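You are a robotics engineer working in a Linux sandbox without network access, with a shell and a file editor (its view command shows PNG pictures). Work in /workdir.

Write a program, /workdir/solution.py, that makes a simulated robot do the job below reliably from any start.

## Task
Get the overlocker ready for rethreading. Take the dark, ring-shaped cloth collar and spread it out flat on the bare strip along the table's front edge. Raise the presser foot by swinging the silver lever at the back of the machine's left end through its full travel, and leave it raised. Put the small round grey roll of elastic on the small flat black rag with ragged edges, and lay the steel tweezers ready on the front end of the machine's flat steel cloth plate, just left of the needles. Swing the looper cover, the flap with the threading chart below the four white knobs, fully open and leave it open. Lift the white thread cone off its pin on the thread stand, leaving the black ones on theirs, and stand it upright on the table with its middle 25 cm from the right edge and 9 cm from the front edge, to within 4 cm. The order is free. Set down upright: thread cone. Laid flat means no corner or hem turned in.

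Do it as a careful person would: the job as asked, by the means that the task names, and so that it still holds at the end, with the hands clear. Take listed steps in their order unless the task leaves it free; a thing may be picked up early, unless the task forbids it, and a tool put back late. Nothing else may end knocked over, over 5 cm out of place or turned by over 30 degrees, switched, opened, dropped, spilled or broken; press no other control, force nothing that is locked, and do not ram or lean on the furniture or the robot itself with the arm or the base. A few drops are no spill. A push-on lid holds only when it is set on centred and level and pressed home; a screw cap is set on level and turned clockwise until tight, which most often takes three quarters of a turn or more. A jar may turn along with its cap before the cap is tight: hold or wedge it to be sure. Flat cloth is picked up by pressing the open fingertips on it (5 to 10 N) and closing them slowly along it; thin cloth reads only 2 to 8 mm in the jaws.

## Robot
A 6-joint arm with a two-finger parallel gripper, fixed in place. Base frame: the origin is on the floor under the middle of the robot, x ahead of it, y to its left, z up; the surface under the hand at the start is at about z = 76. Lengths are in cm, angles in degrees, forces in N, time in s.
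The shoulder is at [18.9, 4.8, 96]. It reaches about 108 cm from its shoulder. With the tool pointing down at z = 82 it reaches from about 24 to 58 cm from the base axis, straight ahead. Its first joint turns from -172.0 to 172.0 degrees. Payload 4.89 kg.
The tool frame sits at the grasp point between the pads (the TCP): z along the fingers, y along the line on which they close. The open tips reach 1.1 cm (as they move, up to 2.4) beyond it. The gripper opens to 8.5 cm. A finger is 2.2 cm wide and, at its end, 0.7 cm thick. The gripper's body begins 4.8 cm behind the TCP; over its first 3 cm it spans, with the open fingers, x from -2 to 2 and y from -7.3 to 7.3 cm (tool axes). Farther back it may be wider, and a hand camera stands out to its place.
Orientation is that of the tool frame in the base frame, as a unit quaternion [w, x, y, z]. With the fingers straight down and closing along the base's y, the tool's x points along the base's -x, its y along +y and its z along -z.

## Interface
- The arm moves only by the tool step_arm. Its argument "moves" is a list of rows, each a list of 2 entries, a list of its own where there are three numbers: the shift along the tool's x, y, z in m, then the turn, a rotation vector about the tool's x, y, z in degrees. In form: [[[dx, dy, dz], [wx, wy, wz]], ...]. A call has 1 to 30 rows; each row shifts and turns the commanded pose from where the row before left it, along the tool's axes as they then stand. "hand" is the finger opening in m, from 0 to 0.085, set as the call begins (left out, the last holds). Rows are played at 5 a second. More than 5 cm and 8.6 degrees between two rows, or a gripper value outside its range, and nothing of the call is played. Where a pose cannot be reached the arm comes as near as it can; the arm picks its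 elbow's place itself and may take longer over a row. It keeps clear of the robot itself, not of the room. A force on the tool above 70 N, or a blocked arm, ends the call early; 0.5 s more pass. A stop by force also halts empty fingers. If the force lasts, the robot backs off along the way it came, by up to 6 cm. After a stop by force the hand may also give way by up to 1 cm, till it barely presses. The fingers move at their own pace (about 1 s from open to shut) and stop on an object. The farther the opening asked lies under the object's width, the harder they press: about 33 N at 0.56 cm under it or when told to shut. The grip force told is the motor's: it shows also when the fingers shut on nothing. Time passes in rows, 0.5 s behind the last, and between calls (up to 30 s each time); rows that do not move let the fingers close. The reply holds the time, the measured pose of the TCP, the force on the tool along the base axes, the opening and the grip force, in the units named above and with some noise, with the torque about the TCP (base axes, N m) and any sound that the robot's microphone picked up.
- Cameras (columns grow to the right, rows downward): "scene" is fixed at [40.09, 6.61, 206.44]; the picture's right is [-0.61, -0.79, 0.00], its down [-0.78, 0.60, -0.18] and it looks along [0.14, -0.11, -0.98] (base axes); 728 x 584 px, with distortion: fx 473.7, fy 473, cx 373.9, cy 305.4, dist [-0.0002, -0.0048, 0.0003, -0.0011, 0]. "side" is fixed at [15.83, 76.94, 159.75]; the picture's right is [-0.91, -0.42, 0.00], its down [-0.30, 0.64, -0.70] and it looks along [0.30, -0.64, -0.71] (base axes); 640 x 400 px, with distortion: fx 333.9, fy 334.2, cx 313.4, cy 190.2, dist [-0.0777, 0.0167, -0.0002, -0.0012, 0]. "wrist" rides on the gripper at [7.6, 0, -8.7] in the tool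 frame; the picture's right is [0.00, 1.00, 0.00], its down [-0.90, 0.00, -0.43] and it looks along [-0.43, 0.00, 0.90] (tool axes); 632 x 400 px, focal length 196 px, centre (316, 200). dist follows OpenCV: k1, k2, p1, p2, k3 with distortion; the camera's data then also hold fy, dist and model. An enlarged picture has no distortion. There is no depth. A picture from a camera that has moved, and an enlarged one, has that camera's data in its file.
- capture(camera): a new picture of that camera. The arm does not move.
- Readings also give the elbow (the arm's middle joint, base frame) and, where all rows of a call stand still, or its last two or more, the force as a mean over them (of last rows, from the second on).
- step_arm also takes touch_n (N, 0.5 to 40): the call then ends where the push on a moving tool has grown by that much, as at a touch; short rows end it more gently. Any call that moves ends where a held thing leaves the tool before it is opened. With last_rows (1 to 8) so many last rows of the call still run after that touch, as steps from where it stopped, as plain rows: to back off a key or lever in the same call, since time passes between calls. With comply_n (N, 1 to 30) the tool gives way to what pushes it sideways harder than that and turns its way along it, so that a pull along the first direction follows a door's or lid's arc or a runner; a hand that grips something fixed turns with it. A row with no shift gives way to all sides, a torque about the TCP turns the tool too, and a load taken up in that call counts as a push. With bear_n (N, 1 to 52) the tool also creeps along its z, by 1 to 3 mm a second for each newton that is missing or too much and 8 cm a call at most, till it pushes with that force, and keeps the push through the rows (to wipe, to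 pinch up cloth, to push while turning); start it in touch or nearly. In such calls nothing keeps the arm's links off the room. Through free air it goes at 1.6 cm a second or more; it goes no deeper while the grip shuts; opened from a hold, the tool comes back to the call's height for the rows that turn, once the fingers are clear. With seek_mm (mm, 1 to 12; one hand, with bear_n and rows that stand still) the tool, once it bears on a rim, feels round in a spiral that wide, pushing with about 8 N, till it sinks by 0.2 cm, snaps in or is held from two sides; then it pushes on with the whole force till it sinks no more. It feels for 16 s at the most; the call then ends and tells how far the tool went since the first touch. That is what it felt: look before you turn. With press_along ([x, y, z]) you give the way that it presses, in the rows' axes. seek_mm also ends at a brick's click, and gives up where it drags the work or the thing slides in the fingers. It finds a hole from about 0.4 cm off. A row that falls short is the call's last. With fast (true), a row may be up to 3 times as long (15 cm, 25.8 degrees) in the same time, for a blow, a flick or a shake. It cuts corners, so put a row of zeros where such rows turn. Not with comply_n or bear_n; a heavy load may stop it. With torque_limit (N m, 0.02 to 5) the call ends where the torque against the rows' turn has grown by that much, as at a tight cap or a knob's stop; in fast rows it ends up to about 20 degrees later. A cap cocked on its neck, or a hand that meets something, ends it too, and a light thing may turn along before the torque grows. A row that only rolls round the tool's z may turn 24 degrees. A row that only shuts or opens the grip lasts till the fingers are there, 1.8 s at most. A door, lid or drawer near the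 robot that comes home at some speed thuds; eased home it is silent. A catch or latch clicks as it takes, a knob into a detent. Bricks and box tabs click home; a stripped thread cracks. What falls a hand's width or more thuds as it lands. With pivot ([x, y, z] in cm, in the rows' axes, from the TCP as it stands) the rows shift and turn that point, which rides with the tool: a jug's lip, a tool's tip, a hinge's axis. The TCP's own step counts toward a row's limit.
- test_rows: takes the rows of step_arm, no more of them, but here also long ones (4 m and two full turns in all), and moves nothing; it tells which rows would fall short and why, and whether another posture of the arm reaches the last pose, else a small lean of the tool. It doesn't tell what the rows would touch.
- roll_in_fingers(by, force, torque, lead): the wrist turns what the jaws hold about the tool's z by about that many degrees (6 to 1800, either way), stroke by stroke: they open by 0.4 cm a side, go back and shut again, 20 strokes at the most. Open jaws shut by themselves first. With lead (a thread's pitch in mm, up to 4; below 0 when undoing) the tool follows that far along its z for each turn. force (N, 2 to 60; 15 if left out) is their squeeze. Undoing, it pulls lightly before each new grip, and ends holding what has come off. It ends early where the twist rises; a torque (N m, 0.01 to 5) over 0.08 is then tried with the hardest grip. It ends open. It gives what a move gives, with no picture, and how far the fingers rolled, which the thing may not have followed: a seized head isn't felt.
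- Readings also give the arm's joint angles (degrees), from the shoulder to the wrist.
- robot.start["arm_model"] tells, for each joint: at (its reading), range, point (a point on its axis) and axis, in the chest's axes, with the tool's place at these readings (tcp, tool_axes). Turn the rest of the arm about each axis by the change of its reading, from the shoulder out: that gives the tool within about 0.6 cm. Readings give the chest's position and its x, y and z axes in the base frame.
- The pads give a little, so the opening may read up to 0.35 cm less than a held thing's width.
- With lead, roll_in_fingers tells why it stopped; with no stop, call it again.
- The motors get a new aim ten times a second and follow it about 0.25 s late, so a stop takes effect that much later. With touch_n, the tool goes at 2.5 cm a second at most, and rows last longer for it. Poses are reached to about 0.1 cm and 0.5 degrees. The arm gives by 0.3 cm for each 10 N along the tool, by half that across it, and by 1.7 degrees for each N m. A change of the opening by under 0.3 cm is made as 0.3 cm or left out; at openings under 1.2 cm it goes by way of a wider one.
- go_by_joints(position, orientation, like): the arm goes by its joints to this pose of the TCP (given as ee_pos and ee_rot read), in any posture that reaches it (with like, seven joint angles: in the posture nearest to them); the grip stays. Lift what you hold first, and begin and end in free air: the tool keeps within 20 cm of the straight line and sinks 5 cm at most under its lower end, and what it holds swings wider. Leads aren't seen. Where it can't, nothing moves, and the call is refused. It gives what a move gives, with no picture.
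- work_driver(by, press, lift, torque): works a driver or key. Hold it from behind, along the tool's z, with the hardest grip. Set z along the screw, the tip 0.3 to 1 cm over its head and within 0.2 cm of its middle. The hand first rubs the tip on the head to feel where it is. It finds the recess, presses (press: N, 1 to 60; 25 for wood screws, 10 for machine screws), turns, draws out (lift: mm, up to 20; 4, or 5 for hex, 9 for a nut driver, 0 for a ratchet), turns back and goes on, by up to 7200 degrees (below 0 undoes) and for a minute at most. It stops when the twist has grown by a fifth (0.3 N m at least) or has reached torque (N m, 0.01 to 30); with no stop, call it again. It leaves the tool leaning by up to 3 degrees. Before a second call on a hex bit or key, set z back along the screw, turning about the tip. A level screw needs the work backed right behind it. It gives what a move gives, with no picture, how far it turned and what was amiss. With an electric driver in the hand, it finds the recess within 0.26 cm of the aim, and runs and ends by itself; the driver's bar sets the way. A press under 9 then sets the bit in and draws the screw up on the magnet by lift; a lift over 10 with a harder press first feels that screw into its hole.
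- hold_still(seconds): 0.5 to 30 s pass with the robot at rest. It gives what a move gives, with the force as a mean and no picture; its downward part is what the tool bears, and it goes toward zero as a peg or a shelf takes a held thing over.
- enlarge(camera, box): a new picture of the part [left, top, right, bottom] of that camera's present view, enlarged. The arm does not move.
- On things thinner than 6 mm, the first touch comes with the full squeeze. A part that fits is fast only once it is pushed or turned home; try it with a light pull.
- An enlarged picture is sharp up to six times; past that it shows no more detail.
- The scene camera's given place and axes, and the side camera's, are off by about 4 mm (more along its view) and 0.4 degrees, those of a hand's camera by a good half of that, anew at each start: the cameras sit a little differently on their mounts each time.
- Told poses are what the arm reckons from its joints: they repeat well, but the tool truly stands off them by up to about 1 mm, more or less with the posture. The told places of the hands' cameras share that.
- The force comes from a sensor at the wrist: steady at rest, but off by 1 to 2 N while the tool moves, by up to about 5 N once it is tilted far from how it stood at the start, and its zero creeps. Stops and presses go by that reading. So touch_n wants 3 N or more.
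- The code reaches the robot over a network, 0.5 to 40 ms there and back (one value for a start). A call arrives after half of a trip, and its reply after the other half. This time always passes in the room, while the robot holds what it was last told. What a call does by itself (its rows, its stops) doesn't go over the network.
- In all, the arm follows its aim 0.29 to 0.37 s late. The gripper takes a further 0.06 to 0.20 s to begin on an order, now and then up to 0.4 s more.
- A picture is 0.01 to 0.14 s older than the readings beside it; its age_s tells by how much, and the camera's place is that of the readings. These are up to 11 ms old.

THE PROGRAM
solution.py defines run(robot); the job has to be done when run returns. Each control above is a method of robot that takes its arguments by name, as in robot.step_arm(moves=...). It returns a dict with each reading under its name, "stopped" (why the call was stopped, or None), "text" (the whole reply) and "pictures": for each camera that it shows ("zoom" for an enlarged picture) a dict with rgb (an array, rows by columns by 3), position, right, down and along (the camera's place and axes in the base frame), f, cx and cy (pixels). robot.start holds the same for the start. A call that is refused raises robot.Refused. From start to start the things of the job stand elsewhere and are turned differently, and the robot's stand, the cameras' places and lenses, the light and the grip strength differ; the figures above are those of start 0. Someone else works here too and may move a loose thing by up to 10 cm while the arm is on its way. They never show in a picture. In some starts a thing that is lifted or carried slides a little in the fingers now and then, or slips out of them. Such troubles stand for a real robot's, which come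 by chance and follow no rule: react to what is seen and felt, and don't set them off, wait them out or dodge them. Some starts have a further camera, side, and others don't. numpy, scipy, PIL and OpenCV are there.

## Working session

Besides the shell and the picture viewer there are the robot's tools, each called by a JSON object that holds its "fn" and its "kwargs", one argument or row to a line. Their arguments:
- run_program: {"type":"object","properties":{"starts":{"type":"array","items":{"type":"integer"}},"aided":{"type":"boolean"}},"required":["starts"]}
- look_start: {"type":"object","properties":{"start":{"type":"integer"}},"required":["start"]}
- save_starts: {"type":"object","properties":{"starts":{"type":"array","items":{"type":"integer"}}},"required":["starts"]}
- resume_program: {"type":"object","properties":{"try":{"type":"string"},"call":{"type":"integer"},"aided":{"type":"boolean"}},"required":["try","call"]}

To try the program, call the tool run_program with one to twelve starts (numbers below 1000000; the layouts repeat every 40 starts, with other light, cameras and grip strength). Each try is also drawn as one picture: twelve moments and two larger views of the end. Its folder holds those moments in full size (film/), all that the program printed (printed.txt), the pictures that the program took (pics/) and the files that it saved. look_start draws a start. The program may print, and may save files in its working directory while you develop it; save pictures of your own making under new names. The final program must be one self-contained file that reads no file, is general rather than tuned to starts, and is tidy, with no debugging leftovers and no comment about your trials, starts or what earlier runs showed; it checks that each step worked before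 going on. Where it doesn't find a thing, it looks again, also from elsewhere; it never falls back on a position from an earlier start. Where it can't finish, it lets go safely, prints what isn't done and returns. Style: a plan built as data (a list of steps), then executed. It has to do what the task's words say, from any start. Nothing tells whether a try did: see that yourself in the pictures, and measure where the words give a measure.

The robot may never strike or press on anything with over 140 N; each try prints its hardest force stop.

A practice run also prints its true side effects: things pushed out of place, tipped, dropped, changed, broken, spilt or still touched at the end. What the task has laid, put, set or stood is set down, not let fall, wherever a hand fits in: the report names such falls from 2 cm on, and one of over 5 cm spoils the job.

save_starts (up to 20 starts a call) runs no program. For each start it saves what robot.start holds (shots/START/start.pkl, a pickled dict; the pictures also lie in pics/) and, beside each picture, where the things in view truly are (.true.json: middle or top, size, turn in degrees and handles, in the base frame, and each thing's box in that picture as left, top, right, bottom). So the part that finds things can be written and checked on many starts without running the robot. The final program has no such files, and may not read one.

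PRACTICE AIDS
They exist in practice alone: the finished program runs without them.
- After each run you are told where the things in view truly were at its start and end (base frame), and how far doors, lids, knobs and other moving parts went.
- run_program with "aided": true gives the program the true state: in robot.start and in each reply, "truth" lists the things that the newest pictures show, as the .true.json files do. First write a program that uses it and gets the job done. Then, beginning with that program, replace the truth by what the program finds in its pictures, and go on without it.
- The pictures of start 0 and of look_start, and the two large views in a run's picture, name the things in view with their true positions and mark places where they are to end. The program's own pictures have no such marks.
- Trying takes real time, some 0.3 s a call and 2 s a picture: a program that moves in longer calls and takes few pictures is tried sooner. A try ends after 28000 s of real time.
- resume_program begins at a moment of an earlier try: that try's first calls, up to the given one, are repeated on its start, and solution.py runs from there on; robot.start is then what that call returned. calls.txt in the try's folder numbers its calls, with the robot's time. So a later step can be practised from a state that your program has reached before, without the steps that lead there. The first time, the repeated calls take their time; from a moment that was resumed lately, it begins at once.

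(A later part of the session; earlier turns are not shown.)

```bash
cd /workdir; cat dev/src/40_job.py
```

```text
# ---------------------------------------------------------------------------------------------- the steps

class Job:
    """The hand, and what has been learned of the workplace."""

    def __init__(self, robot):
        self.robot, self.hand = robot, Hand(robot)
        self.table = None
        self.seen = {}
        self.lever_before = None
        self.settled = set()
        self.collar, self.collar_moves, self.spreads = None, 0, []
        self.cone_tries = 0
        self.random = np.random.default_rng(0)

    def on_table(self, x, y):
        return self.table.to_base(vec(x, y, 0))

    def last_seen(self, name):
        return [self.seen[name]] if name in self.seen else []

    def search(self, name, finder, close_half):
        """Finds a loose thing on the table and looks at it from near by; returns what was found and the view."""
        spots = [vec(-15, -2, 0), vec(-15, -26, 0), vec(-15, 24, 0)]
        spots += [self.on_table(13, y) for y in (45, 20, 70, 95)]
        for spot in self.last_seen(name) + spots:
            found = finder(self.hand.look_down(spot, 14), spot, 14)
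            if found is not None:
                self.seen[name] = spot = np.atleast_2d(found)[0]
                view = self.hand.look_down(spot, close_half)
                found = finder(view, spot, close_half)
                if found is not None:
                    return found, view
        raise Trouble(f"the {name} was not found")


# The workplace

def find_table_corner(job):
    hand, scene = job.hand, job.robot.start["pictures"]["scene"]
    base = Frame(TABLE_HEIGHT * UP)
    for aside in (15, 35, -10, None):
        azimuth, front, right = find_table(View(scene, base))
        if front is not None and right is not None:
            return base.child(heading(azimuth) * front + heading(azimuth + 90) * right, azimuth)
        if aside is not None:
            hand.frame = base.child(np.zeros(3), azimuth if front is not None else 0)
            hand.move((vec(40, hand.place[1], hand.place[2]), hand.axes), (vec(40, aside, hand.place[2]), DOWN))
            scene = job.robot.capture(camera="scene")["pictures"]["scene"]
    raise Trouble("the table's edges were not found")


def calibrate_camera(hand):
    hand.move((vec(20, hand.place[1], hand.place[2]), hand.axes), opening=FULL_OPENING)
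    for y in (80, 92, 68):
        hand.travel(*[(hand.clear_of_body(vec(17, y, z)), DOWN) for z in (26, 14)])
        offset = camera_offset(hand.robot.enlarge(camera="wrist", box=[211, 180, 421, 313])["pictures"]["zoom"])
        if offset is not None:
            hand.camera_offset = offset
            return


def find_machine(hand):
    for x, y in ((42, 45), (42, 70), (42, 25), (42, 90)):
        first = hand.look(vec(x, y, 14), 13, 28, 0, 32)
        rays = find_knobs(first)
        if rays is None:
            continue
        row = np.mean([first.eye + ray * (KNOB_HEIGHT - first.eye[2]) / ray[2] for ray in rays], axis=0)
        views = [hand.look(row - 3 * UP, 8, 25, azimuth, 32) for azimuth in (0, -35)]
        rays = [find_knobs(view) for view in views]
        if all(found is not None for found in rays):
            dots = np.array([crossing([view.eye for view in views], pair) for pair in zip(*rays)])
            askew = azimuth_of(dots[-1] - dots[0]) - 90
            return hand.frame.child(dots.mean(0) * [1, 1, 0], askew / 2 if abs(askew) < 1.5 else askew)
    raise Trouble("the machine's knobs were not found")


def survey(job):
    hand = job.hand
    hand.frame = table = find_table_corner(job)
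    calibrate_camera(hand)
    hand.frame = machine = find_machine(hand)
    job.table = Frame(machine.from_base(table.origin), table.azimuth - machine.azimuth)


def workplace_is_known(job):
    return job.table is not None


# The roll of elastic

def locate_rag(job):
    spots = [vec(-5, -24, 0), job.on_table(22, 22), job.on_table(22, 50)]
    for spot in job.last_seen("rag") + spots:
        view = job.hand.look_down(spot, 14)
        rag = find_rag(view, spot, 14)
        if rag is not None:
            job.seen["rag"] = rag
            return rag, view
    raise Trouble("the rag was not found")


def put_roll_on_rag(job):
    hand, opening = job.hand, 6.0
    roll, view = job.search("roll", find_roll, 7)
    closing = min(heading(np.arange(0.0, 180.0, 15.0)),
                  key=lambda d: clutter(view, finger_marks(roll, d, opening)) + 0.08 * abs(d[0]))
    axes = upright(closing) if roll[0] < -6 else lean(0, 15)
    at = roll + 0.3 * UP - axes[:, 2] * tip_reach(2 * ROLL_RADIUS)
    hand.move((at + 7 * UP, axes), (at + 2 * UP, axes), opening=opening)
    if hand.feel((at, axes)) and hand.place[2] > at[2] + 0.3:
        raise Trouble("the fingers came down on something beside the roll")
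    hand.grip(3.2, 4.5)
    hand.shift(4 * UP)
    over = locate_rag(job)[0] + (at - roll)
    hand.move((over + 8 * UP, axes), (over + 2.5 * UP, axes), step=3)
    if not hand.lower(3.5, force=3, step=0.4):
        raise Trouble("the roll met nothing to lie on")
    hand.release(5.5)
    hand.shift(7 * UP)
    job.seen["roll"] = job.seen["rag"]


def roll_is_on_rag(job):
    rag, view = locate_rag(job)
    roll = find_roll(view, rag, 5, floor=0.2)
    return roll is not None and np.linalg.norm((roll - rag)[:2]) < 2.5


# The collar

PLATE_GATE = (vec(-18, 19, 22), DOWN)


def look_at_plate(hand):
    hand.enter(PLATE_GATE)
    return hand.look(PLATE_MIDDLE, 7.5, 22, 0, 50)


def locate_collar(job):
    spots = [job.table.to_base(COLLAR_GOAL), vec(-12, 22, 0), job.on_table(15, 65), vec(-12, 45, 0), vec(-15, 0, 0)]
    for spot in job.last_seen("collar") + spots:
        for half in (13, 13, 16):
            found = find_collar(job.hand.look_down(spot, half), spot, half, job.table)
            if found is None:
                break
            collar, cut_off = found
            spot = collar.middle
            if not cut_off and all(np.linalg.norm(spot - rag) > 6 for rag in job.last_seen("rag")):
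                job.seen["collar"] = spot
                return collar
    raise Trouble("the collar was not found")


def is_on_strip(job, points, margin):
    depth, along, _ = job.table.from_base(points).T
    return margin < depth.min() and depth.max() < STRIP_DEPTH - margin and along.max() < TABLE_WIDTH - margin


def pinch(hand, point, axes):
    """Presses the slightly open fingertips on cloth and closes them on it."""
    opening = 2.4
    at = point - tip_reach(opening) * axes[:, 2] - (0.66 * axes[:, 0] if axes[2, 2] > -0.99 else 0)
    hand.move((at + 6 * UP, axes), (at + 2 * UP, axes), opening=opening)
    if not hand.lower(3):
        raise Trouble("there was nothing under the fingers to pinch")
    hand.wait(3, press=6)
    hand.grip(0.08, 1.6, press=6)


def lay_out(job, side, tilt):
    """Lowers the hanging collar on to the strip while drawing it along, so that it trails out flat.

    Fingers that are tilted toward the robot take up the slack of a bowed side that hangs there.
    """
    hand, along = job.hand, side * job.table.axes[:, 1]
    end = job.table.to_base(COLLAR_GOAL + [2, 0, 0]) + 6.5 * along + 1.2 * UP
    start = end - 28 * along + 15 * UP

    def pose(done):
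        axes = lean(0, -tilt * min(1, 4 * (1 - done)))
        return start + (end - start) * done - tip_reach(0) * axes[:, 2], axes

    hand.move((pose(0)[0] + 3 * UP, pose(0)[1]), pose(0), step=4)
    hand.move(*[pose(done) for done in np.linspace(0, 1, 17)[1:]])
    hand.lower(2)
    hand.release(2.4, press=4)
    hand.shift(4 * UP)
    job.seen["collar"], job.spreads = job.table.to_base(COLLAR_GOAL), []


def lay_out_again(job, collar):
    """Lifts the collar by its narrow end, or by any far point of its hem where that end is not in order."""
    hand, random = job.hand, job.random
    awkward = 5.0 * ((hand.reach_to(collar.rim) < NEAREST - 2) | (collar.rim[:, 0] > -6))
    hem, outward = collar.hem_toward(collar.axes @ heading(random.normal(8, 3)), collar.origin, -awkward)
    flawed = collar.dent > 1.5 and np.linalg.norm(hem - collar.flaw_place) < 2.5
    by_narrow_end = collar.fit > 45 and random.random() < (0.3 if flawed else 0.95)
    if not by_narrow_end:
        farness = 0.15 * np.linalg.norm(collar.rim - collar.middle, axis=1)
        hem, outward = collar.hem_toward(heading(random.uniform(0, 360)), collar.middle, farness - awkward)
    axes = upright(outward)
    pinch(hand, hem - random.uniform(1.1, 1.5) * outward + 0.2 * UP, axes)
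    hand.move((hand.clear_of_body(hand.place + 19 * UP), axes), step=3)
    bowed_side_near = collar.axes[:, 1] @ axes[:, 0] > 0
    lay_out(job, np.sign(outward @ axes[:, 1]), 30 if by_narrow_end and bowed_side_near else 0)


def stroke(hand, start, shift):
    """Rests the shut fingertips lightly on cloth and draws it over the table."""
    nearest = min(hand.reach_to(start), hand.reach_to(start + shift))
    tilt = np.degrees(np.arcsin(np.clip((NEAREST - nearest) / WRIST_LENGTH, 0, 0.5)))
    axes = turn_about(np.cross(UP, hand.outward(start)), tilt) @ upright(shift)
    at = start - tip_reach(0) * axes[:, 2]
    hand.move((at + 6 * UP, axes), (at + 1.8 * UP, axes), opening=0)
    if not hand.lower(2.8):
        raise Trouble("there was nothing under the fingers to stroke")
    hand.play(hand.rows([(hand.place + shift, axes)], 1.2), **hand.bearing(3))
    hand.shift(4 * UP)


def smooth_out(job, collar):
    """Draws the worst part of the hem outward; where the strip has no room for that, draws the collar back."""
    shift = (min(collar.dent, 5) + job.random.uniform(1.5, 3)) * collar.flaw_normal
    if is_on_strip(job, collar.rim + shift, 2):
        stroke(job.hand, collar.flaw_place - 1.2 * collar.flaw_normal, shift)
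        return
    shift = job.table.axes @ ((COLLAR_GOAL - job.table.from_base(collar.middle)) * [1, 0.3, 0])
    if np.linalg.norm(shift) < 3:
        shift = shift - 3 * collar.flaw_normal
    hem, outward = collar.hem_toward(unit(shift), collar.middle)
    stroke(job.hand, hem - 1.3 * outward, shift)


def spread_collar(job):
    """One move toward a flat collar: off the plate, then strokes while they gain ground, else a new lay."""
    hand, collar = job.hand, job.collar
    job.collar, job.collar_moves = None, job.collar_moves + 1
    if "collar" not in job.seen:
        band = find_draped_band(look_at_plate(hand))
        if band is not None:
            pinch(hand, band, lean(0, 30))
            hand.shift(vec(-1, 1, 5), vec(-5, 3, 13), step=1.5)
            hand.way_out = []
            lay_out(job, -1, 20)
            return
        hand.withdraw()
    collar = collar or locate_collar(job)
    job.spreads.append(collar.spread)
    gaining = len(job.spreads) < 3 or (len(job.spreads) < 12 and collar.spread > job.spreads[-3] + 2)
    near_goal = np.linalg.norm(collar.middle - job.table.to_base(COLLAR_GOAL)) < 13
    if collar.fit > 45 and near_goal and gaining:
        smooth_out(job, collar)
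    else:
        lay_out_again(job, collar)


def collar_is_spread(job):
    """Whether it lies flat on the strip. Slight ripples are borne the more, the longer they have withstood."""
    collar = locate_collar(job)
    allowed = np.interp(job.collar_moves, [15, 100], [1.0, 1.7]) + (0.4 if "collar" in job.settled else 0)
    if is_on_strip(job, collar.rim, 2.3) and collar.unevenness() < allowed:
        job.settled.add("collar")
        return True
    job.collar = collar
    return False


# The tweezers

TWEEZERS_AZIMUTH = 57.0


def pick_tweezers(job):
    """Takes the tweezers where the fingers have room; returns how far from their middle, along the tool's x."""
    hand, opening = job.hand, 2.2
    (middle, heel), view = job.search("tweezers", find_tweezers, 9)
    across = np.cross(UP, heel)
    axes = upright(across)
    offsets = sorted((0.0, 4.7, 2.5, -2.5, -4.5), key=lambda offset: clutter(
        view, finger_marks(middle + offset * heel, across, opening)) + 0.015 * abs(offset - 0.5))
    for offset in offsets:
        at = middle + offset * heel + (tip_reach(opening) + 0.17) * UP
        hand.move((at + 5 * UP, axes), (at + 2.5 * UP, axes), opening=opening)
        if not hand.feel((at, axes), step=0.4) or hand.place[2] < at[2] + 0.2:
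            hand.grip(0.12, 1.3)
            return offset * float(heel @ axes[:, 0])
        hand.shift(3 * UP)
    raise Trouble("the fingers found no room beside the tweezers")


def lay_tweezers_on_plate(job):
    hand = job.hand
    offset = pick_tweezers(job)
    hand.shift(4 * UP, step=1.5)
    hand.move((hand.place + vec(-3, 0, 5), DOWN))
    fingers = lean(TWEEZERS_AZIMUTH - 90, 25 + 1.4 * abs(offset))[:, 2]
    axes = tool_axes(fingers, heading(TWEEZERS_AZIMUTH) * (1 if offset > 0 else -1))
    at = PLATE_MIDDLE + vec(-0.1, 0.3, 0.45) + offset * axes[:, 0] - 2.4 * axes[:, 2]
    hand.move((vec(-16, 6, 13), DOWN))
    hand.enter((vec(-15, 17, 14), DOWN), (vec(-11, 19, 13), axes))
    hand.move((at + 2.5 * UP, axes), step=3)
    if not hand.lower(3.5, force=3, step=0.3):
        raise Trouble("the tweezers met nothing to lie on")
    hand.shift(0.15 * UP)
    hand.release(1.8)
    hand.shift(UP - 3 * axes[:, 2], step=1.5)
    hand.withdraw()
    del job.seen["tweezers"]


def tweezers_are_on_plate(job):
    view = look_at_plate(job.hand)
    job.hand.withdraw()
    found = find_tweezers(view, PLATE_MIDDLE, 7, PLATE_HEIGHT, np.arange(-18.0, 19.0, 2.0) + TWEEZERS_AZIMUTH)
    return found is not None and np.linalg.norm(found[0] - PLATE_MIDDLE) < 3.5


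# The presser foot's lever

LEVER_GATE = (vec(-14, 33, 28), DOWN)


def lever_picture(hand):
    """The log brightness over the space that the lever's handle swings through."""
    hand.enter(LEVER_GATE)
    view = hand.look(LEVER_PIVOT + vec(0, 5, -2), 5, 30, -35, 25)
    swing, radius = np.meshgrid(np.radians(np.arange(-6.0, 47.0)), np.arange(4.0, 7.0, 0.1))
    tone = view.sample(LEVER_PIVOT + np.dstack([0 * swing, radius * np.cos(swing), -radius * np.sin(swing)]))
    return tone - np.median(tone)


def raise_presser_foot(job):
    hand, axes = job.hand, lean(-90, 10)

    def pad(angle):
        """The pose in which the shut fingertips lie on the handle at an angle of its swing."""
        return LEVER_PIVOT + turn_about([-1, 0, 0], angle) @ vec(0, 6.2, 0.5) - tip_reach(0) * axes[:, 2], axes

    if job.lever_before is None:
        job.lever_before = lever_picture(hand)
    hand.enter(LEVER_GATE, (vec(-4, 33, 28), axes), (LEVER_PIVOT + vec(0, 11, 9), axes), opening=0)
    hand.move(pad(-15), step=2)
    touched = hand.feel(*[pad(angle) for angle in range(-10, 56, 5)], force=12)
    if touched and hand.place[2] < pad(LEVER_TRAVEL - 8)[0][2]:
        job.settled.add("lever")
    hand.shift(vec(0, 2, 2))
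    hand.withdraw()


def presser_foot_is_raised(job):
    if "lever" not in job.settled:
        return False
    change = np.abs(lever_picture(job.hand) - job.lever_before)
    job.hand.withdraw()
    return min(change[:, :13].mean(), change[:, -13:].mean()) > 0.08


# The looper cover

def on_cover(angle, up, out):
    """A point of the cover, given from its hinge, with the cover opened by an angle."""
    return COVER_HINGE + turn_about([0, -1, 0], angle) @ vec(out, 0, up)


def cover_is_ajar(job):
    """Whether the dark panel behind the cover shows in place of the pale chart."""
    view = job.hand.look(vec(0, 1, 8), 10, 28, 0, 32)
    y, z = np.meshgrid(np.arange(-4.0, 6.0, 0.2), np.arange(6.0, 9.0, 0.2))
    panel = np.nanmedian(view.sample(np.dstack([np.full(y.shape, 4.5), y, z])))
    return panel < np.percentile(view.tone, 75) - 0.8


def pull_cover_ajar(hand):
    axes = lean(0, 58)

    def tab(angle, out):
        return on_cover(angle, 11.45, out) + 1.1 * axes[:, 0] - 2.3 * axes[:, 2], axes

    hand.move(tab(0, -7), tab(0, -1.2), opening=5)
    if not hand.feel(tab(0, 1), step=0.3):
        raise Trouble("the cover was not where the fingers felt for it")
    out = hand.place[0] - tab(0, 0)[0][0] - 0.2
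    hand.move(tab(0, out))
    hand.grip(2.8, 4.0, opening=2)
    hand.loaded = False
    hand.feel(*[tab(angle, out - angle / 80) for angle in range(3, 34, 3)], force=25, step=0.7)
    hand.release(5)
    hand.shift(vec(-3, 0, 4))


def open_cover(job):
    hand, axes = job.hand, lean(0, 40)

    def rim(angle, depth):
        return on_cover(angle, 11.7, 2.4) - 1.1 * axes[:, 0] + (depth - tip_reach(0)) * axes[:, 2], axes

    if not cover_is_ajar(job):
        pull_cover_ajar(hand)
    hand.move(rim(27, -2), opening=0)
    hand.feel(rim(27, 1.3), force=5)
    touched = hand.feel(*[rim(angle, 1.3) for angle in range(30, 92, 3)], force=12, step=0.7)
    if touched and hand.place[2] < rim(COVER_TRAVEL - 6, 1.3)[0][2]:
        job.settled.add("cover")
    hand.shift(vec(0.5, 0, 1.5), vec(-4, 0, 9))


def cover_is_open(job):
    return "cover" in job.settled and cover_is_ajar(job)


# The thread cone

STAND_GATE = (vec(-14, -18, 30), lean(-20, 55))


def locate_cone_on_stand(hand):
    hand.enter(STAND_GATE)
    for target in (vec(14, -32, 23), vec(20, -20, 23), vec(8, -42, 23)):
        views = [hand.look(target, 11.5, 33, azimuth, 15) for azimuth in (-15, -45)]
        foot = find_cone(views, target, 10, np.arange(15.0, 17.1, 0.5))
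        if foot is not None:
            return foot
    return None


def grip_cone(hand, foot, axes):
    at = foot + CONE_GRIP * UP
    hand.move((at - 9 * axes[:, 2], axes), opening=8)
    if hand.feel((at - 0.3 * axes[:, 2], axes), force=5, step=1):
        raise Trouble("the fingers met something on their way round the cone")
    hand.grip(3.3, 4.7, opening=3)


def cone_in_hand(hand):
    """The held cone's foot and its axis, which may have slid and tipped between the fingers."""
    at, across = hand.place + 0.3 * hand.axes[:, 2], hand.axes[:, 1]
    view = hand.zoom(at - 6 * UP, 9, lowest=np.inf)

    def pose(v):
        axis = turn_about(across, v[1]) @ UP
        return at - axis * v[0] + across * v[2], axis

    def likeness(v):
        return float(cone_likeness(view, *pose(v)))

    guess = max(((length, tilt, 0) for length in np.arange(5.0, 12.5, 0.25) for tilt in np.arange(-40.0, 41.0, 4.0)),
                key=likeness)
    best, score = polish(likeness, guess, [0.15, 2, 0.1])
    return pose(best if score > 0.45 else (CONE_GRIP, 0, 0))


def lift_cone_off_pin(job, foot):
    """Lifts the cone over its pin and brings it down in front of the stand; returns the fingers' tilt."""
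    hand, at, lift = job.hand, foot + CONE_GRIP * UP, (PIN_HEIGHT + 1.1) * UP
    grips = [grip for grip in ((0, 67), (-10, 67), (-20, 69))
             if hand.can_reach((at, lean(*grip)), (at + lift + UP, lean(*grip)))] or [(-32, 73)]
    azimuth, tilt = grips[job.cone_tries % len(grips)]
    job.cone_tries += 1
    axes = lean(azimuth, tilt)
    grip_cone(hand, foot, axes)
    at, width = hand.place, hand.opening
    if hand.feel((at + lift, axes), force=12, step=1.5):
        raise Trouble("the cone or its thread caught on the way up")
    slid = foot[2] + lift[2] - cone_in_hand(hand)[0][2]
    if slid > 1.6 or hand.opening < width - 0.25:
        hand.lower(lift[2], force=8, step=1.0)
        hand.release(8)
        raise Trouble("the cone slid in the fingers, so it was put back on its pin")
    if slid > 0.5:
        lift = lift + slid * UP
        hand.feel((at + lift, axes), force=12)
    if hand.feel((at + lift + vec(-2, -1.5, 0), axes), force=6):
        hand.move((at + lift, axes))
        raise Trouble("the cone did not come clear of its pin")
    hand.move((at + lift + vec(-4, -2.5, -3.8), lean(0.85 * azimuth - 8, tilt)),
              (at + vec(-7, -2.5, 8), lean(0.6 * azimuth - 22, tilt)), (at + vec(-10, 0, 6), lean(-55, tilt)), step=1.5)
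    hand.way_out = []
    return tilt


def draw_thread_free(hand):
    """Draws the cone down and away, so that its thread rises clear of the fingers, until the thread lets go."""
    start, axes = hand.place, hand.axes
    for pull, force in ((vec(-6.8, -5.3, -12.3), 20), (vec(-4, -3, -13), 30), (vec(-8, -8, -10), 40)):
        if not hand.feel((start + pull, axes), force=force):
            return
        hand.move((start, axes), step=1.5)
    raise Trouble("the cone's thread would not come free")


def cone_goal(job):
    """Where the cone is to stand, and the azimuth along which the arm reaches it well."""
    goal = job.table.to_base(CONE_GOAL)
    return goal, float(np.interp(job.hand.reach_to(goal), [29, 43, 60], [50, 25, 10]))


def locate_cone_on_table(job):
    goal, facing = cone_goal(job)
    for aside, half in ((0, 7), (-20, 12)):
        foot = find_cone([job.hand.look(goal + 3 * UP, half + 2, 26, facing + aside, 48)], goal, half, [0.0])
        if foot is not None:
            return foot * [1, 1, 0]
    return None


def stand_cone_on_table(job):
    hand, (goal, facing) = job.hand, cone_goal(job)
    foot = locate_cone_on_table(job) if job.cone_tries else None
    if foot is not None and np.linalg.norm(foot - goal) < 2.5:
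        return
    if foot is not None:
        tilt = 67
        grip_cone(hand, foot, lean(facing, tilt))
        hand.shift(3 * UP)
    else:
        foot = locate_cone_on_stand(hand)
        if foot is None:
            raise Trouble("the white cone was not found")
        tilt = lift_cone_off_pin(job, foot)
        draw_thread_free(hand)
        hand.move((vec(-12, -33, 17), lean((facing - 55) / 2, tilt)), step=3)
    hand.move((goal + vec(9, -5, 15), lean(facing, tilt)), (goal + 14 * UP, lean(facing, tilt)), step=3)
    foot, axis = cone_in_hand(hand)
    upend = Rotation.from_rotvec(np.cross(axis, UP)).as_matrix() if axis[2] < 0.99 else np.eye(3)
    hand.move((goal + 2 * UP + upend @ (hand.place - foot), upend @ hand.axes), step=2)
    if not hand.lower(5, force=3, step=0.4):
        raise Trouble("the cone met nothing to stand on")
    hand.release(7.5)
    hand.shift(10 * UP)


def cone_stands_at_goal(job):
    foot = locate_cone_on_table(job)
    return foot is not None and np.linalg.norm(foot - cone_goal(job)[0]) < 2.5


# ---------------------------------------------------------------------------------------------- the plan

Step = namedtuple("Step", "goal act check tries")

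SURVEY = Step("find the table and the machine", survey, workplace_is_known, 3)
PLAN = [
    Step("put the roll of elastic on the rag", put_roll_on_rag, roll_is_on_rag, 6),
    Step("spread the collar flat on the front strip", spread_collar, collar_is_spread, 160),
    Step("lay the tweezers on the cloth plate", lay_tweezers_on_plate, tweezers_are_on_plate, 6),
    Step("raise the presser foot", raise_presser_foot, presser_foot_is_raised, 3),
    Step("open the looper cover", open_cover, cover_is_open, 3),
    Step("stand the white cone on the table", stand_cone_on_table, cone_stands_at_goal, 7),
]


def attempt(job, goal, *actions):
    """Runs actions and gives the last one's result; where one goes wrong, lets go safely and gives False."""
    try:
        return [action(job) for action in actions][-1]
    except Exception as trouble:
        print(f"{goal}: {trouble!r}")
    try:
        job.hand.let_go()
    except (Trouble, job.robot.Refused) as trouble:
        print(f"backing off: {trouble!r}")
    return False


def carry_out(job, step):
    """Acts and checks until the step has worked or its tries are used up."""
    return any(attempt(job, step.goal, step.act, step.check) for _ in range(step.tries))


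def run(robot):
    job, undone = Job(robot), PLAN
    if carry_out(job, SURVEY):
        for step in PLAN:
            carry_out(job, step)
        undone = [step for step in PLAN if not (attempt(job, step.goal, step.check) or carry_out(job, step))]
    print("Not done: " + "; ".join(step.goal for step in undone) if undone else "All done.")
```

```bash
cd /workdir; cat dev/src/20_view.py
```

```text
# ---------------------------------------------------------------------------------------------- pictures

class View:
    """A picture with its camera's place and axes in a frame."""

    def __init__(self, picture, frame, offset=(0.0, 0.0, 0.0), lowest=np.inf):
        axes = np.array([picture["right"], picture["down"], picture["along"]], float)
        self.eye = frame.from_base(np.asarray(picture["position"], float) + np.asarray(offset) @ axes)
        self.axes = axes @ frame.axes
        self.focal = vec(picture["f"], picture.get("fy", picture["f"]))
        self.centre = vec(picture["cx"], picture["cy"])
        self.distortion = picture.get("dist")
        self.lowest = lowest
        self.rgb = np.asarray(picture["rgb"], np.float32)
        self.tone = np.log(self.rgb.mean(2) + 10)

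    def sample(self, points, image=None):
        """What the picture (its log brightness by default) shows at points; NaN where they are out of view."""
        local = (np.asarray(points, float) - self.eye) @ self.axes.T
        depth = np.maximum(local[..., 2], 1e-3)
        x, y = local[..., 0] / depth, local[..., 1] / depth
        hidden = ~(y <= self.lowest)
        if self.distortion is not None:
            k1, k2, p1, p2, k3 = self.distortion
            r = x * x + y * y
            gain = 1 + k1 * r + k2 * r * r + k3 * r ** 3
            hidden |= r > 2
            x, y = (x * gain + 2 * p1 * x * y + p2 * (r + 2 * x * x),
                    y * gain + p1 * (r + 2 * y * y) + 2 * p2 * x * y)
        u, v = (np.where(hidden, -9, c + f * w) for c, f, w in zip(self.centre, self.focal, (x, y)))
        image = self.tone if image is None else image
        return ndimage.map_coordinates(image, [v.ravel(), u.ravel()], order=1, cval=np.nan).reshape(u.shape)

    def ray(self, u, v):
        return unit(np.append((vec(u, v) - self.centre) / self.focal, 1) @ self.axes)

    def at_height(self, u, v, z):
        ray = self.ray(u, v)
        return self.eye + ray * (z - self.eye[2]) / ray[2]


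def crossing(eyes, rays):
    """The point nearest to some rays."""
    across = [np.eye(3) - np.outer(ray, ray) for ray in rays]
    return np.linalg.solve(sum(across), sum(m @ eye for m, eye in zip(across, eyes)))


def camera_offset(picture):
    """How far the wrist camera stands off its told place (right, down, along), from the open fingertips."""
    gap_depth, edge_depth, edge_slope = 12.3, 11.7, 0.158
    xs, ys = np.arange(-0.5, 0.5, 0.001), np.arange(0.02, 0.36, 0.001)
    u, v = np.meshgrid(picture["cx"] + picture["f"] * xs, picture["cy"] + picture["f"] * ys)
    grey = ndimage.map_coordinates(picture["rgb"].mean(2), [v, u], order=1, mode="nearest")
    dark = cv2.morphologyEx((grey < 0.65 * np.median(grey[:100])).astype(np.uint8), cv2.MORPH_OPEN, np.ones((15, 15)))
    inner, top = [], []
    for side in (1, -1):
        finger = dark[:, ::side][:, :300]
        row = np.argmax(finger.sum(1) > 30)
        columns = np.flatnonzero(finger[row:row + 140].sum(0) > 10)
        if not len(columns):
            return None
        inner.append(xs[::side][columns[-1]])
        top.append(ys[row])
    depth = FULL_OPENING / (inner[1] - inner[0])
    along = gap_depth - depth
    offset = vec(-np.mean(inner) * depth, edge_slope * edge_depth - np.mean(top) * (edge_depth - along), along)
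    return offset if abs(top[0] - top[1]) < 0.015 and np.all(np.abs(offset) < [1.0, 1.0, 1.8]) else None


def find_table(view):
    """The table's azimuth and the distances of its front and right edge in a view; None for an edge not seen."""
    step = 0.25
    points = grid((30, -10), 80, 120, step, 0)
    tone = cv2.GaussianBlur(view.sample(points, np.log(view.rgb.min(2) + 8)), (0, 0), 1.2)
    gx, gy = (np.nan_to_num(g) / step for g in np.gradient(tone))
    strength = np.hypot(gx, gy)
    edge = strength > 0.15
    points, weight, facing = points[edge], np.minimum(strength[edge], 0.5), np.degrees(np.arctan2(gy, gx))[edge]
    bins = np.arange(-130, 130, 0.1)
    places = bins[:-1] + 0.05

    def longest_edge(azimuth, allowed, among=True):
        chosen = (np.cos(np.radians(facing - azimuth)) > 0.97) & among
        lengths = np.histogram(points[chosen] @ heading(azimuth), bins, weights=weight[chosen])[0]
        lengths = ndimage.gaussian_filter1d(lengths, 3) * allowed * step * step / 0.05
        return lengths.max(), azimuth, places[lengths.argmax()]

    near = (places > 8) & (places < 45)
    azimuth = max(longest_edge(a, near) for a in np.arange(-80.0, 80.0))[1]
    length, azimuth, front = max(longest_edge(azimuth + a, near) for a in np.arange(-1, 1, 0.05))
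    depth = points @ heading(azimuth) - front
    side_length, _, right = longest_edge(azimuth + 90, places < -10, (depth > 1) & (depth < 45))
    return azimuth, front if length > 30 else None, right if side_length > 18 else None


def find_knobs(view):
    """The rays to the brass dots of the four knobs, from right to left, or None."""
    rgb = cv2.GaussianBlur(view.rgb, (0, 0), 1.0)
    warmth = np.log((rgb[..., 0] + 10) / (rgb[..., 2] + 10))
    warmth = cv2.morphologyEx(warmth, cv2.MORPH_TOPHAT, disc(25))
    count, _, stats, centres = cv2.connectedComponentsWithStats((warmth > 0.3).astype(np.uint8))
    pixels = [centres[i] for i in range(1, count) if 12 < stats[i, 4] < 400 and stats[i, 2:4].max() < 28]
    places = np.array([view.at_height(*pixel, KNOB_HEIGHT) for pixel in pixels])
    rows = []
    for first in places:
        for last in places:
            if last[1] - first[1] > 7 and abs(np.linalg.norm(last - first) - 3 * KNOB_PITCH) < 0.8:
                misses = np.linalg.norm(np.linspace(first, last, 4)[:, None] - places, axis=2)
                rows.append((misses.min(1).max(), tuple(misses.argmin(1))))
    if not rows or min(rows)[0] > 0.25:
        return None
    return [view.ray(*pixels[i]) for i in min(rows)[1]]


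def dark_patches(view, points, level=0.45):
    """Masks of the dark patches among a grid of points, the largest first."""
    grey = view.sample(points, view.rgb.mean(2))
    if np.isnan(grey).all():
        return []
    labels, count = ndimage.label(grey < level * np.nanpercentile(grey, 75))
    sizes = np.bincount(labels.ravel())[1:]
    return [labels == i + 1 for i in np.argsort(-sizes)[:min(count, 6)]]


def is_cut_off(mask, view, points):
    """Whether a patch runs out of the grid or out of the view."""
    seen = ndimage.binary_erosion(~np.isnan(view.sample(points)), iterations=2)
    return bool((mask & ~seen).any())


def find_rag(view, centre, half):
    """The middle of a small black patch that lies free on the table, or None."""
    step = 0.2
    points = grid(centre, half, 1.5 * half, step, 0.2)
    for mask in dark_patches(view, points):
        whole = ndimage.binary_fill_holes(cv2.morphologyEx(mask.astype(np.uint8), cv2.MORPH_CLOSE, disc(5)))
        inside = ndimage.distance_transform_edt(whole) * step
        solid = (whole.sum() - mask.sum()) * step ** 2 < 22
        if 60 < whole.sum() * step ** 2 < 220 and inside.max() > 3 and solid and not is_cut_off(mask, view, points):
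            return points[inside > 0.8 * inside.max()].mean(0) * [1, 1, 0]
    return None


def find_roll(view, centre, half, floor=0.0):
    """The place of the roll, known by its rim and the pale ring on its top, or None."""
    spokes = heading(np.arange(0.0, 360.0, 15.0))

    def likeness(places):
        hub, ring, top, beyond = (view.sample(places[..., None, :] + spokes * r) for r in (1.15, 1.5, 1.82, 2.5))
        pale = np.clip(ring - np.maximum(hub, top), -0.1, 0.12) / 0.12
        rim = np.clip(np.abs(beyond - top), 0, 0.25) / 0.25
        return np.nan_to_num(pale * rim, nan=-0.3).mean(-1)

    points = grid(centre, half, 1.5 * half, 0.15, floor + ROLL_HEIGHT)
    place, score = polish(lambda v: likeness(vec(*v, floor + ROLL_HEIGHT)), points[peak(likeness(points))][:2], [0.1, 0.1])
    return vec(*place, floor) if score > 0.4 else None


def find_tweezers(view, centre, half, floor=0.0, azimuths=np.arange(0.0, 180.0, 2.0)):
    """The middle of the tweezers and the direction from there to their heel, or None."""
    step, z = 0.1, floor + TWEEZERS_HEIGHT / 2
    points = grid(centre, 1.5 * half, 1.5 * half, step, z)
    tone = view.sample(points)
    seen = ~np.isnan(tone)
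    tone = cv2.GaussianBlur(tone[tuple(ndimage.distance_transform_edt(~seen, return_indices=True)[1])], (0, 0), 0.7)
    dark = np.clip(cv2.morphologyEx(tone, cv2.MORPH_BLACKHAT, disc(2.2 / step)) - 0.04, 0, 0.25) / 0.25 * seen
    dark = dark.astype(np.float32)
    size, length = len(dark), round(TWEEZERS_LENGTH / step)
    guesses = []
    for azimuth in azimuths:
        spin = cv2.getRotationMatrix2D((size // 2, size // 2), -azimuth, 1)
        band = cv2.blur(cv2.warpAffine(dark, spin, (size, size)), (7, 1))
        ridge = band - np.minimum(np.roll(band, 13, 1), np.roll(band, -13, 1))
        part = cv2.blur(ridge, (1, length // 5))
        parts = np.array([np.roll(part, k * (length // 5), 0) for k in range(-3, 4)])
        score = (parts[1:-1].mean(0) + parts[1:-1].min(0) - np.abs(parts[0]) / 2 - np.abs(parts[-1]) / 2) / 2
        i, j = peak(score)
        column, row = cv2.invertAffineTransform(spin) @ vec(j, i, 1)
        guesses.append((score[i, j], points[0, 0, 0] + row * step, points[0, 0, 1] + column * step, azimuth))

    stations = np.linspace(-0.485, 0.485, 40)[:, None] * TWEEZERS_LENGTH
    spread = np.interp(stations, [-6.85, -3.0, 5.4], [0.52, 0.55, 0.1])

    def likeness(pose):
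        middle, along, across = vec(*pose[:2], z), heading(pose[2]), heading(pose[2] + 90)

        def darkness(ahead, aside):
            index = (middle + ahead * along + aside * across - points[0, 0])[:, :2] / step
            return ndimage.map_coordinates(dark, index.T, order=1)

        blades = np.mean([darkness(stations, side * spread + nudge) for side in (1, -1) for nudge in (-0.1, 0.1)])
        flanks = np.mean([darkness(stations, side * (spread + 0.6)) for side in (1, -1)])
        ends = np.mean([darkness(stations[k] * np.linspace(1.04, 1.2, 8)[:, None], side * spread[k])
                        for k in (0, -1) for side in (1, -1)])
        return blades - 0.6 * flanks - 0.25 * ends

    ridge_score, x, y, azimuth = max(guesses)
    pose, score = max((polish(likeness, [x, y, azimuth + flip], [0.3, 0.3, 2]) for flip in (0, 180)), key=lambda r: r[1])
    if ridge_score < 0.2 or score < 0.3:
        return None
    return vec(*pose[:2], floor), heading(pose[2])


def cone_likeness(view, feet, axis=UP):
    """How well a pale cone with a black foot ring fits a view, for places of its foot."""
    feet = np.asarray(feet, float)[..., None, :]
    toward = view.eye - feet
    toward = toward - (toward @ axis)[..., None] * axis
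    toward /= np.linalg.norm(toward, axis=-1, keepdims=True)
    aside = np.cross(axis, toward)

    def tone(height, radius, angles):
        a = np.radians(angles)[:, None]
        return view.sample(feet + axis * height + radius * (toward * np.cos(a) + aside * np.sin(a)))

    def contrast(bright, dark):
        return np.nan_to_num(np.clip(bright - dark, -0.3, 0.9) / 0.9).mean(-1)

    front, sides = np.linspace(-65, 65, 7), vec(-90, 90)
    ring = tone(0.3, CONE_RADIUS, front)
    body = np.min([tone(h, 2.1, front / 2) for h in (2.5, 4.0, 5.5)], axis=0)
    return (contrast(tone(1.0, 2.2, front), ring) + contrast(tone(-0.35, CONE_RADIUS, front), ring)
            + contrast(tone(0.2, CONE_RADIUS + 0.3, sides), tone(0.25, CONE_RADIUS, sides * 0.75))
            + contrast(body, ring)) / 4


def find_cone(views, centre, half, heights):
    """The foot of the upright pale cone as seen in some views, or None."""
    def likeness(feet):
        return np.min([cone_likeness(view, feet) for view in views], axis=0)

    feet = np.array([grid(centre, half, half, 0.3, z) for z in heights])
    foot, score = polish(lambda v: np.mean([cone_likeness(view, v) for view in views]), feet[peak(likeness(feet))],
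                         [0.2, 0.2, 0.1])
    return foot if likeness(foot) > 0.6 else None


def clutter(view, points):
    """How much there is to see, other than bare table, at some points."""
    middle = points.reshape(-1, 3).mean(0)
    bare = np.nanpercentile(view.sample(grid(middle, 4, 4, 0.2, 0)), 75)
    return float(np.nan_to_num(np.clip(bare - view.sample(points) - 0.15, 0, 0.3) / 0.3, nan=0.5).mean())


def finger_marks(place, closing, opening):
    """Points of the table that the two fingertips would come down on."""
    aside, out = np.meshgrid(np.linspace(-1.4, 1.4, 15), np.linspace(0, 1.0, 6) + opening / 2)
    return np.array([place + side * out[..., None] * closing + aside[..., None] * np.cross(UP, closing)
                     for side in (1, -1)])


def find_draped_band(view):
    """Where a band of dark cloth crosses the front end of the cloth plate, or None."""
    step = 0.05
    points = grid((PLATE_FRONT + 0.9, PLATE_MIDDLE[1] - 0.5), 0.2, 6.5, step, PLATE_HEIGHT + 0.1)
    grey = view.sample(points, view.rgb.mean(2)).mean(0)
    labels, count = ndimage.label(grey < 0.5 * np.nanpercentile(grey, 75))
    for label in range(1, count + 1):
        band = points[len(points) // 2, labels == label]
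        if len(band) * step > 1.2:
            return band[min(len(band) // 2, round(1.5 / step))]
    return None


def fit_flat_collar(mask, points):
    """How well the collar's flat shape can be laid on a mask, and its origin and axes then, mirrored if face down."""
    def features(image):
        gx, gy = np.gradient(cv2.GaussianBlur(image, (0, 0), 1.2))
        return np.dstack([0.16 * image, gx, gy])

    step, border, half = 3 * Collar.STEP, 20, 40
    padded = np.pad(mask.astype(np.float32), 3 * border)
    seen = features(cv2.resize(padded, None, fx=1 / 3, fy=1 / 3, interpolation=cv2.INTER_AREA))
    fits = []
    for axes in (turn_about(UP, azimuth) * [1, face, 1] for face in (1, -1) for azimuth in range(0, 360, 6)):
        outlines = [np.round(16 * (line @ axes[1::-1, :2].T / step + half)) for line in (COLLAR_HEM, COLLAR_HOLE)]
        shape = cv2.fillPoly(np.zeros((2 * half + 1,) * 2, np.uint8), [o.astype(np.int32) for o in outlines], 1, shift=4)
        score = cv2.matchTemplate(seen, features(shape.astype(np.float32)), cv2.TM_CCORR)
        origin = points[0, 0, :2] + (vec(*peak(score)) + half - border + 1 / 3) * step
        fits.append((float(score.max()), vec(*origin, 0), axes))
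    return max(fits, key=lambda fit: fit[0])


class Collar:
    """The collar as seen from above, held against its flat shape."""
    STEP = 0.1

    def __init__(self, mask, points):
        whole = ndimage.binary_fill_holes(mask)
        self.area, self.spread = mask.sum() * self.STEP ** 2, whole.sum() * self.STEP ** 2
        self.middle = points[mask].mean(0) * [1, 1, 0]
        contour = max(cv2.findContours(whole.astype(np.uint8), cv2.RETR_EXTERNAL, cv2.CHAIN_APPROX_NONE)[0], key=len)
        self.rim = resampled(smoothed(points[contour[:, 0, 1], contour[:, 0, 0]] * [1, 1, 0], 2), self.STEP)
        self.normals = outward_normals(self.rim, 12)
        self.fit, self.origin, self.axes = fit_flat_collar(mask, points)
        hem = smoothed(resampled(COLLAR_HEM, 0.4), 2) @ self.axes[:, :2].T + self.origin

        # The dent is where the rim falls shortest of the flat hem, the kink where it bends most sharply.
        bare = ndimage.map_coordinates(whole, (hem - points[0, 0])[:, :2].T / self.STEP, order=0) == 0
        gaps = np.linalg.norm(hem[:, None] - self.rim, axis=2).min(1) * bare
        worst = smoothed(gaps, 2).argmax()
        self.dent, self.flaw_normal = gaps[worst], outward_normals(hem, 3)[worst]
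        offsets = self.rim - hem[worst]
        aside = np.linalg.norm(np.cross(offsets, self.flaw_normal), axis=1)
        self.flaw_place = self.rim[(np.linalg.norm(offsets, axis=1) + aside).argmin()]
        bends = np.linalg.norm(self.rim - 2 * smoothed(self.rim, 7) + smoothed(self.rim, 10), axis=1)
        bends *= np.linalg.norm(self.rim - hem[0], axis=1) > 3
        self.kink = bends.max()
        if self.dent < 0.8 and self.kink > 0.05:
            self.flaw_place, self.flaw_normal = self.rim[bends.argmax()], self.normals[bends.argmax()]

    def unevenness(self):
        """Under 1 for a collar that lies flat with no corner or hem turned in."""
        return max((1 - self.area / COLLAR_AREA) / 0.028, (1 - self.spread / COLLAR_SPREAD) / 0.03,
                   self.dent / 0.75, self.kink / 0.052)

    def hem_toward(self, direction, origin, preference=0.0):
        """The point of the rim that lies in a direction from an origin, and the way out of the cloth there."""
        outward = self.rim - origin
        outward /= np.linalg.norm(outward, axis=1, keepdims=True) + 1e-9
        best = np.argmax(outward @ direction + preference)
        return self.rim[best], unit(outward[best] + self.normals[best])


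def find_collar(view, centre, half, table):
    """The dark cloth of the collar's size nearest to a place, and whether it runs out of the view; or None.

    Where it touches the dark beyond the table's edge or a cloth behind the strip, a narrower area parts it from them.
    """
    points = grid(centre, half, 1.3 * half, Collar.STEP, 0.4)
    depth, along, _ = np.moveaxis(table.from_base(points), -1, 0)
    found = []
    for margin, back in ((1.5, np.inf), (3.5, STRIP_DEPTH - 1)):
        within = (depth > margin) & (depth < back) & (along < TABLE_WIDTH - margin)
        for mask in dark_patches(view, np.where(within[..., None], points, np.nan)):
            thick = ndimage.distance_transform_edt(mask).max() * Collar.STEP > 1
            if thick and 25 < mask.sum() * Collar.STEP ** 2 < 1.15 * COLLAR_AREA:
                cut_off = is_cut_off(mask, view, points)
                distance = np.linalg.norm(points[mask].mean(0) - centre)
                found.append((distance + 15 * cut_off + 2 * margin, mask, cut_off))
    if not found:
        return None
    _, mask, cut_off = min(found, key=lambda patch: patch[0])
    return Collar(mask, points), cut_off
```

```bash
cd /workdir; cat runs/036_start44/printed.txt; grep -n "STEP" runs/036_start44/log.txt | head -50; head -30 runs/036_start44/log.txt | cut -c1-200
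```

```text
spread the collar flat on the front strip: Trouble('the fingers closed to 0.00 cm, which is not the thing')
lay the tweezers on the cloth plate: Trouble('stopped in row 16: the held thing left the tool; the commanded pose is now the measured one')
lay the tweezers on the cloth plate: Trouble('stopped in row 7: the held thing left the tool; the commanded pose is now the measured one')
lay the tweezers on the cloth plate: Trouble('stopped in row 5: the force on the tool passed its limit at 70 N (the readings are from after the stop); the commanded pose is now the measured one')
lay the tweezers on the cloth plate: Trouble('stopped in row 5: the force on the tool passed its limit at 70 N (the readings are from after the stop); the commanded pose is now the measured one')
lay the tweezers on the cloth plate: Trouble('stopped in row 5: the force on the tool passed its limit at 70 N (the readings are from after the stop); the commanded pose is now the measured one')
lay the tweezers on the cloth plate: Trouble('stopped in row 4: the force on the tool passed its limit at 70 N (the readings are from after the stop); the commanded pose is now the measured one')
lay the tweezers on the cloth plate: Trouble('stopped in row 8: the arm was blocked (forearm on something outside); the commanded pose is now the measured one')
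lay the tweezers on the cloth plate: Trouble('stopped in row 4: the force on the tool passed its limit at 70 N (the readings are from after the stop); the commanded pose is now the measured one')
lay the tweezers on the cloth plate: Trouble('stopped in row 4: the force on the tool passed its limit at 70 N (the readings are from after the stop); the commanded pose is now the measured one')
lay the tweezers on the cloth plate: Trouble('stopped in row 4: the force on the tool passed its limit at 70 N (the readings are from after the stop); the commanded pose is now the measured one')
lay the tweezers on the cloth plate: Trouble('stopped in row 5: the force on the tool passed its limit at 70 N (the readings are from after the stop); the commanded pose is now the measured one')
lay the tweezers on the cloth plate: Trouble('stopped in row 4: the force on the tool passed its limit at 70 N (the readings are from after the stop); the commanded pose is now the measured one')
Not done: lay the tweezers on the cloth plate
1:STEP find the table and the machine
15:STEP put the roll of elastic on the rag
34:STEP spread the collar flat on the front strip
51:STEP spread the collar flat on the front strip
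60:STEP spread the collar flat on the front strip
69:STEP spread the collar flat on the front strip
78:STEP spread the collar flat on the front strip
93:STEP spread the collar flat on the front strip
102:STEP spread the collar flat on the front strip
111:STEP spread the collar flat on the front strip
120:STEP spread the collar flat on the front strip
135:STEP spread the collar flat on the front strip
146:STEP spread the collar flat on the front strip
155:STEP spread the collar flat on the front strip
164:STEP spread the collar flat on the front strip
179:STEP spread the collar flat on the front strip
188:STEP spread the collar flat on the front strip
205:STEP spread the collar flat on the front strip
214:STEP spread the collar flat on the front strip
223:STEP spread the collar flat on the front strip
234:STEP spread the collar flat on the front strip
243:STEP spread the collar flat on the front strip
252:STEP lay the tweezers on the cloth plate
270:STEP lay the tweezers on the cloth plate
293:STEP lay the tweezers on the cloth plate
303:STEP lay the tweezers on the cloth plate
313:STEP lay the tweezers on the cloth plate
323:STEP lay the tweezers on the cloth plate
333:STEP raise the presser foot
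345:STEP open the looper cover
362:STEP stand the white cone on the table
397:STEP lay the tweezers on the cloth plate
407:STEP lay the tweezers on the cloth plate
417:STEP lay the tweezers on the cloth plate
427:STEP lay the tweezers on the cloth plate
437:STEP lay the tweezers on the cloth plate
447:STEP lay the tweezers on the cloth plate
STEP find the table and the machine
    find_table #0 (np.float64(44.9), np.float64(22.449999999991338), None)
      play 11 None  [40.02 15.01 38.11] F [1.1, 0.4, 0.4] op 8.5 t 3.4 
    find_table #0 (np.float64(44.95), np.float64(22.449999999991338), np.float64(-48.85000000000461))
      play 1 8.5  [19.97 63.8  38.13] F [0.1, -0.3, 0.3] op 8.5 t 4.9 
      play 9 None  [17.11 80.05 13.98] F [0.4, 0.7, 0.4] op 8.5 t 7.4 
    camera_offset #0 [ 0.09  0.   -0.18]
      play 11 None  [29.92 44.96 28.57] F [-1.7, 0.4, 0.6] op 8.5 t 10.3 
    find_knobs #1 True
      play 1 None  [31.46 44.19 27.76] F [-0.8, 0.5, -0.4] op 8.5 t 11.2 
      play 5 None  [33.21 49.61 27.69] F [-0.8, 0.0, -0.2] op 8.5 t 12.9 
    find_knobs #3 True
    find_knobs #3 True
CHECK find the table and the machine True
STEP put the roll of elastic on the rag
      play 8 None  [-13.92  -2.04  28.6 ] F [-0.3, 0.6, 0.1] op 8.5 t 15.2 
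    find_roll #4 [-9.48 -7.8   0.  ]
      play 4 None  [-8.9  -7.79 12.31] F [-0.3, 0.9, -0.2] op 8.5 t 17.2 
    find_roll #5 [-9.38 -7.78  0.  ]
      play 4 6.0  [-9.28 -7.79  4.5 ] F [0.3, 0.5, 0.8] op 6.04 t 18.8 
      play 4 None {'touch_n': 4.0} [-9.43 -7.82  2.56] F [0.7, 0.8, 0.5] op 6.04 t 20.3 
      play 4 0.0  [-9.43 -7.82  2.56] F [0.6, 0.5, 0.5] op 3.86 t 22.4 
      play 2 None  [-9.48 -7.8   6.56] F [0.1, 1.1, 0.3] op 3.86 t 23.5 
      play 8 None  [ -4.79 -23.92  28.8 ] F [0.5, 0.0, -0.2] op 3.86 t 25.7 
    find_rag #6 [ -3.41 -22.39   0.  ]
      play 9 None  [ -3.25 -22.36   5.03] F [0.0, 0.8, 0.3] op 3.86 t 28.2 
      play 9 None {'touch_n': 3} [ -3.25 -22.33   2.64] F [-0.5, 1.3, 2.2] op 3.86 t 30.5 stopped in row 9: the force on the tool changed by as much as was aske
      play 3 5.5  [ -3.25 -22.33   2.64] F [-0.3, 0.7, 0.4] op 5.5 t 32.2 
      play 4 None  [ -3.22 -22.34   9.64] F [0.7, -0.2, -0.2] op 5.5 t 33.6 
      play 4 None  [ -4.31 -22.3   29.04] F [-0.5, 0.1, 0.2] op 5.5 t 35.1 
```

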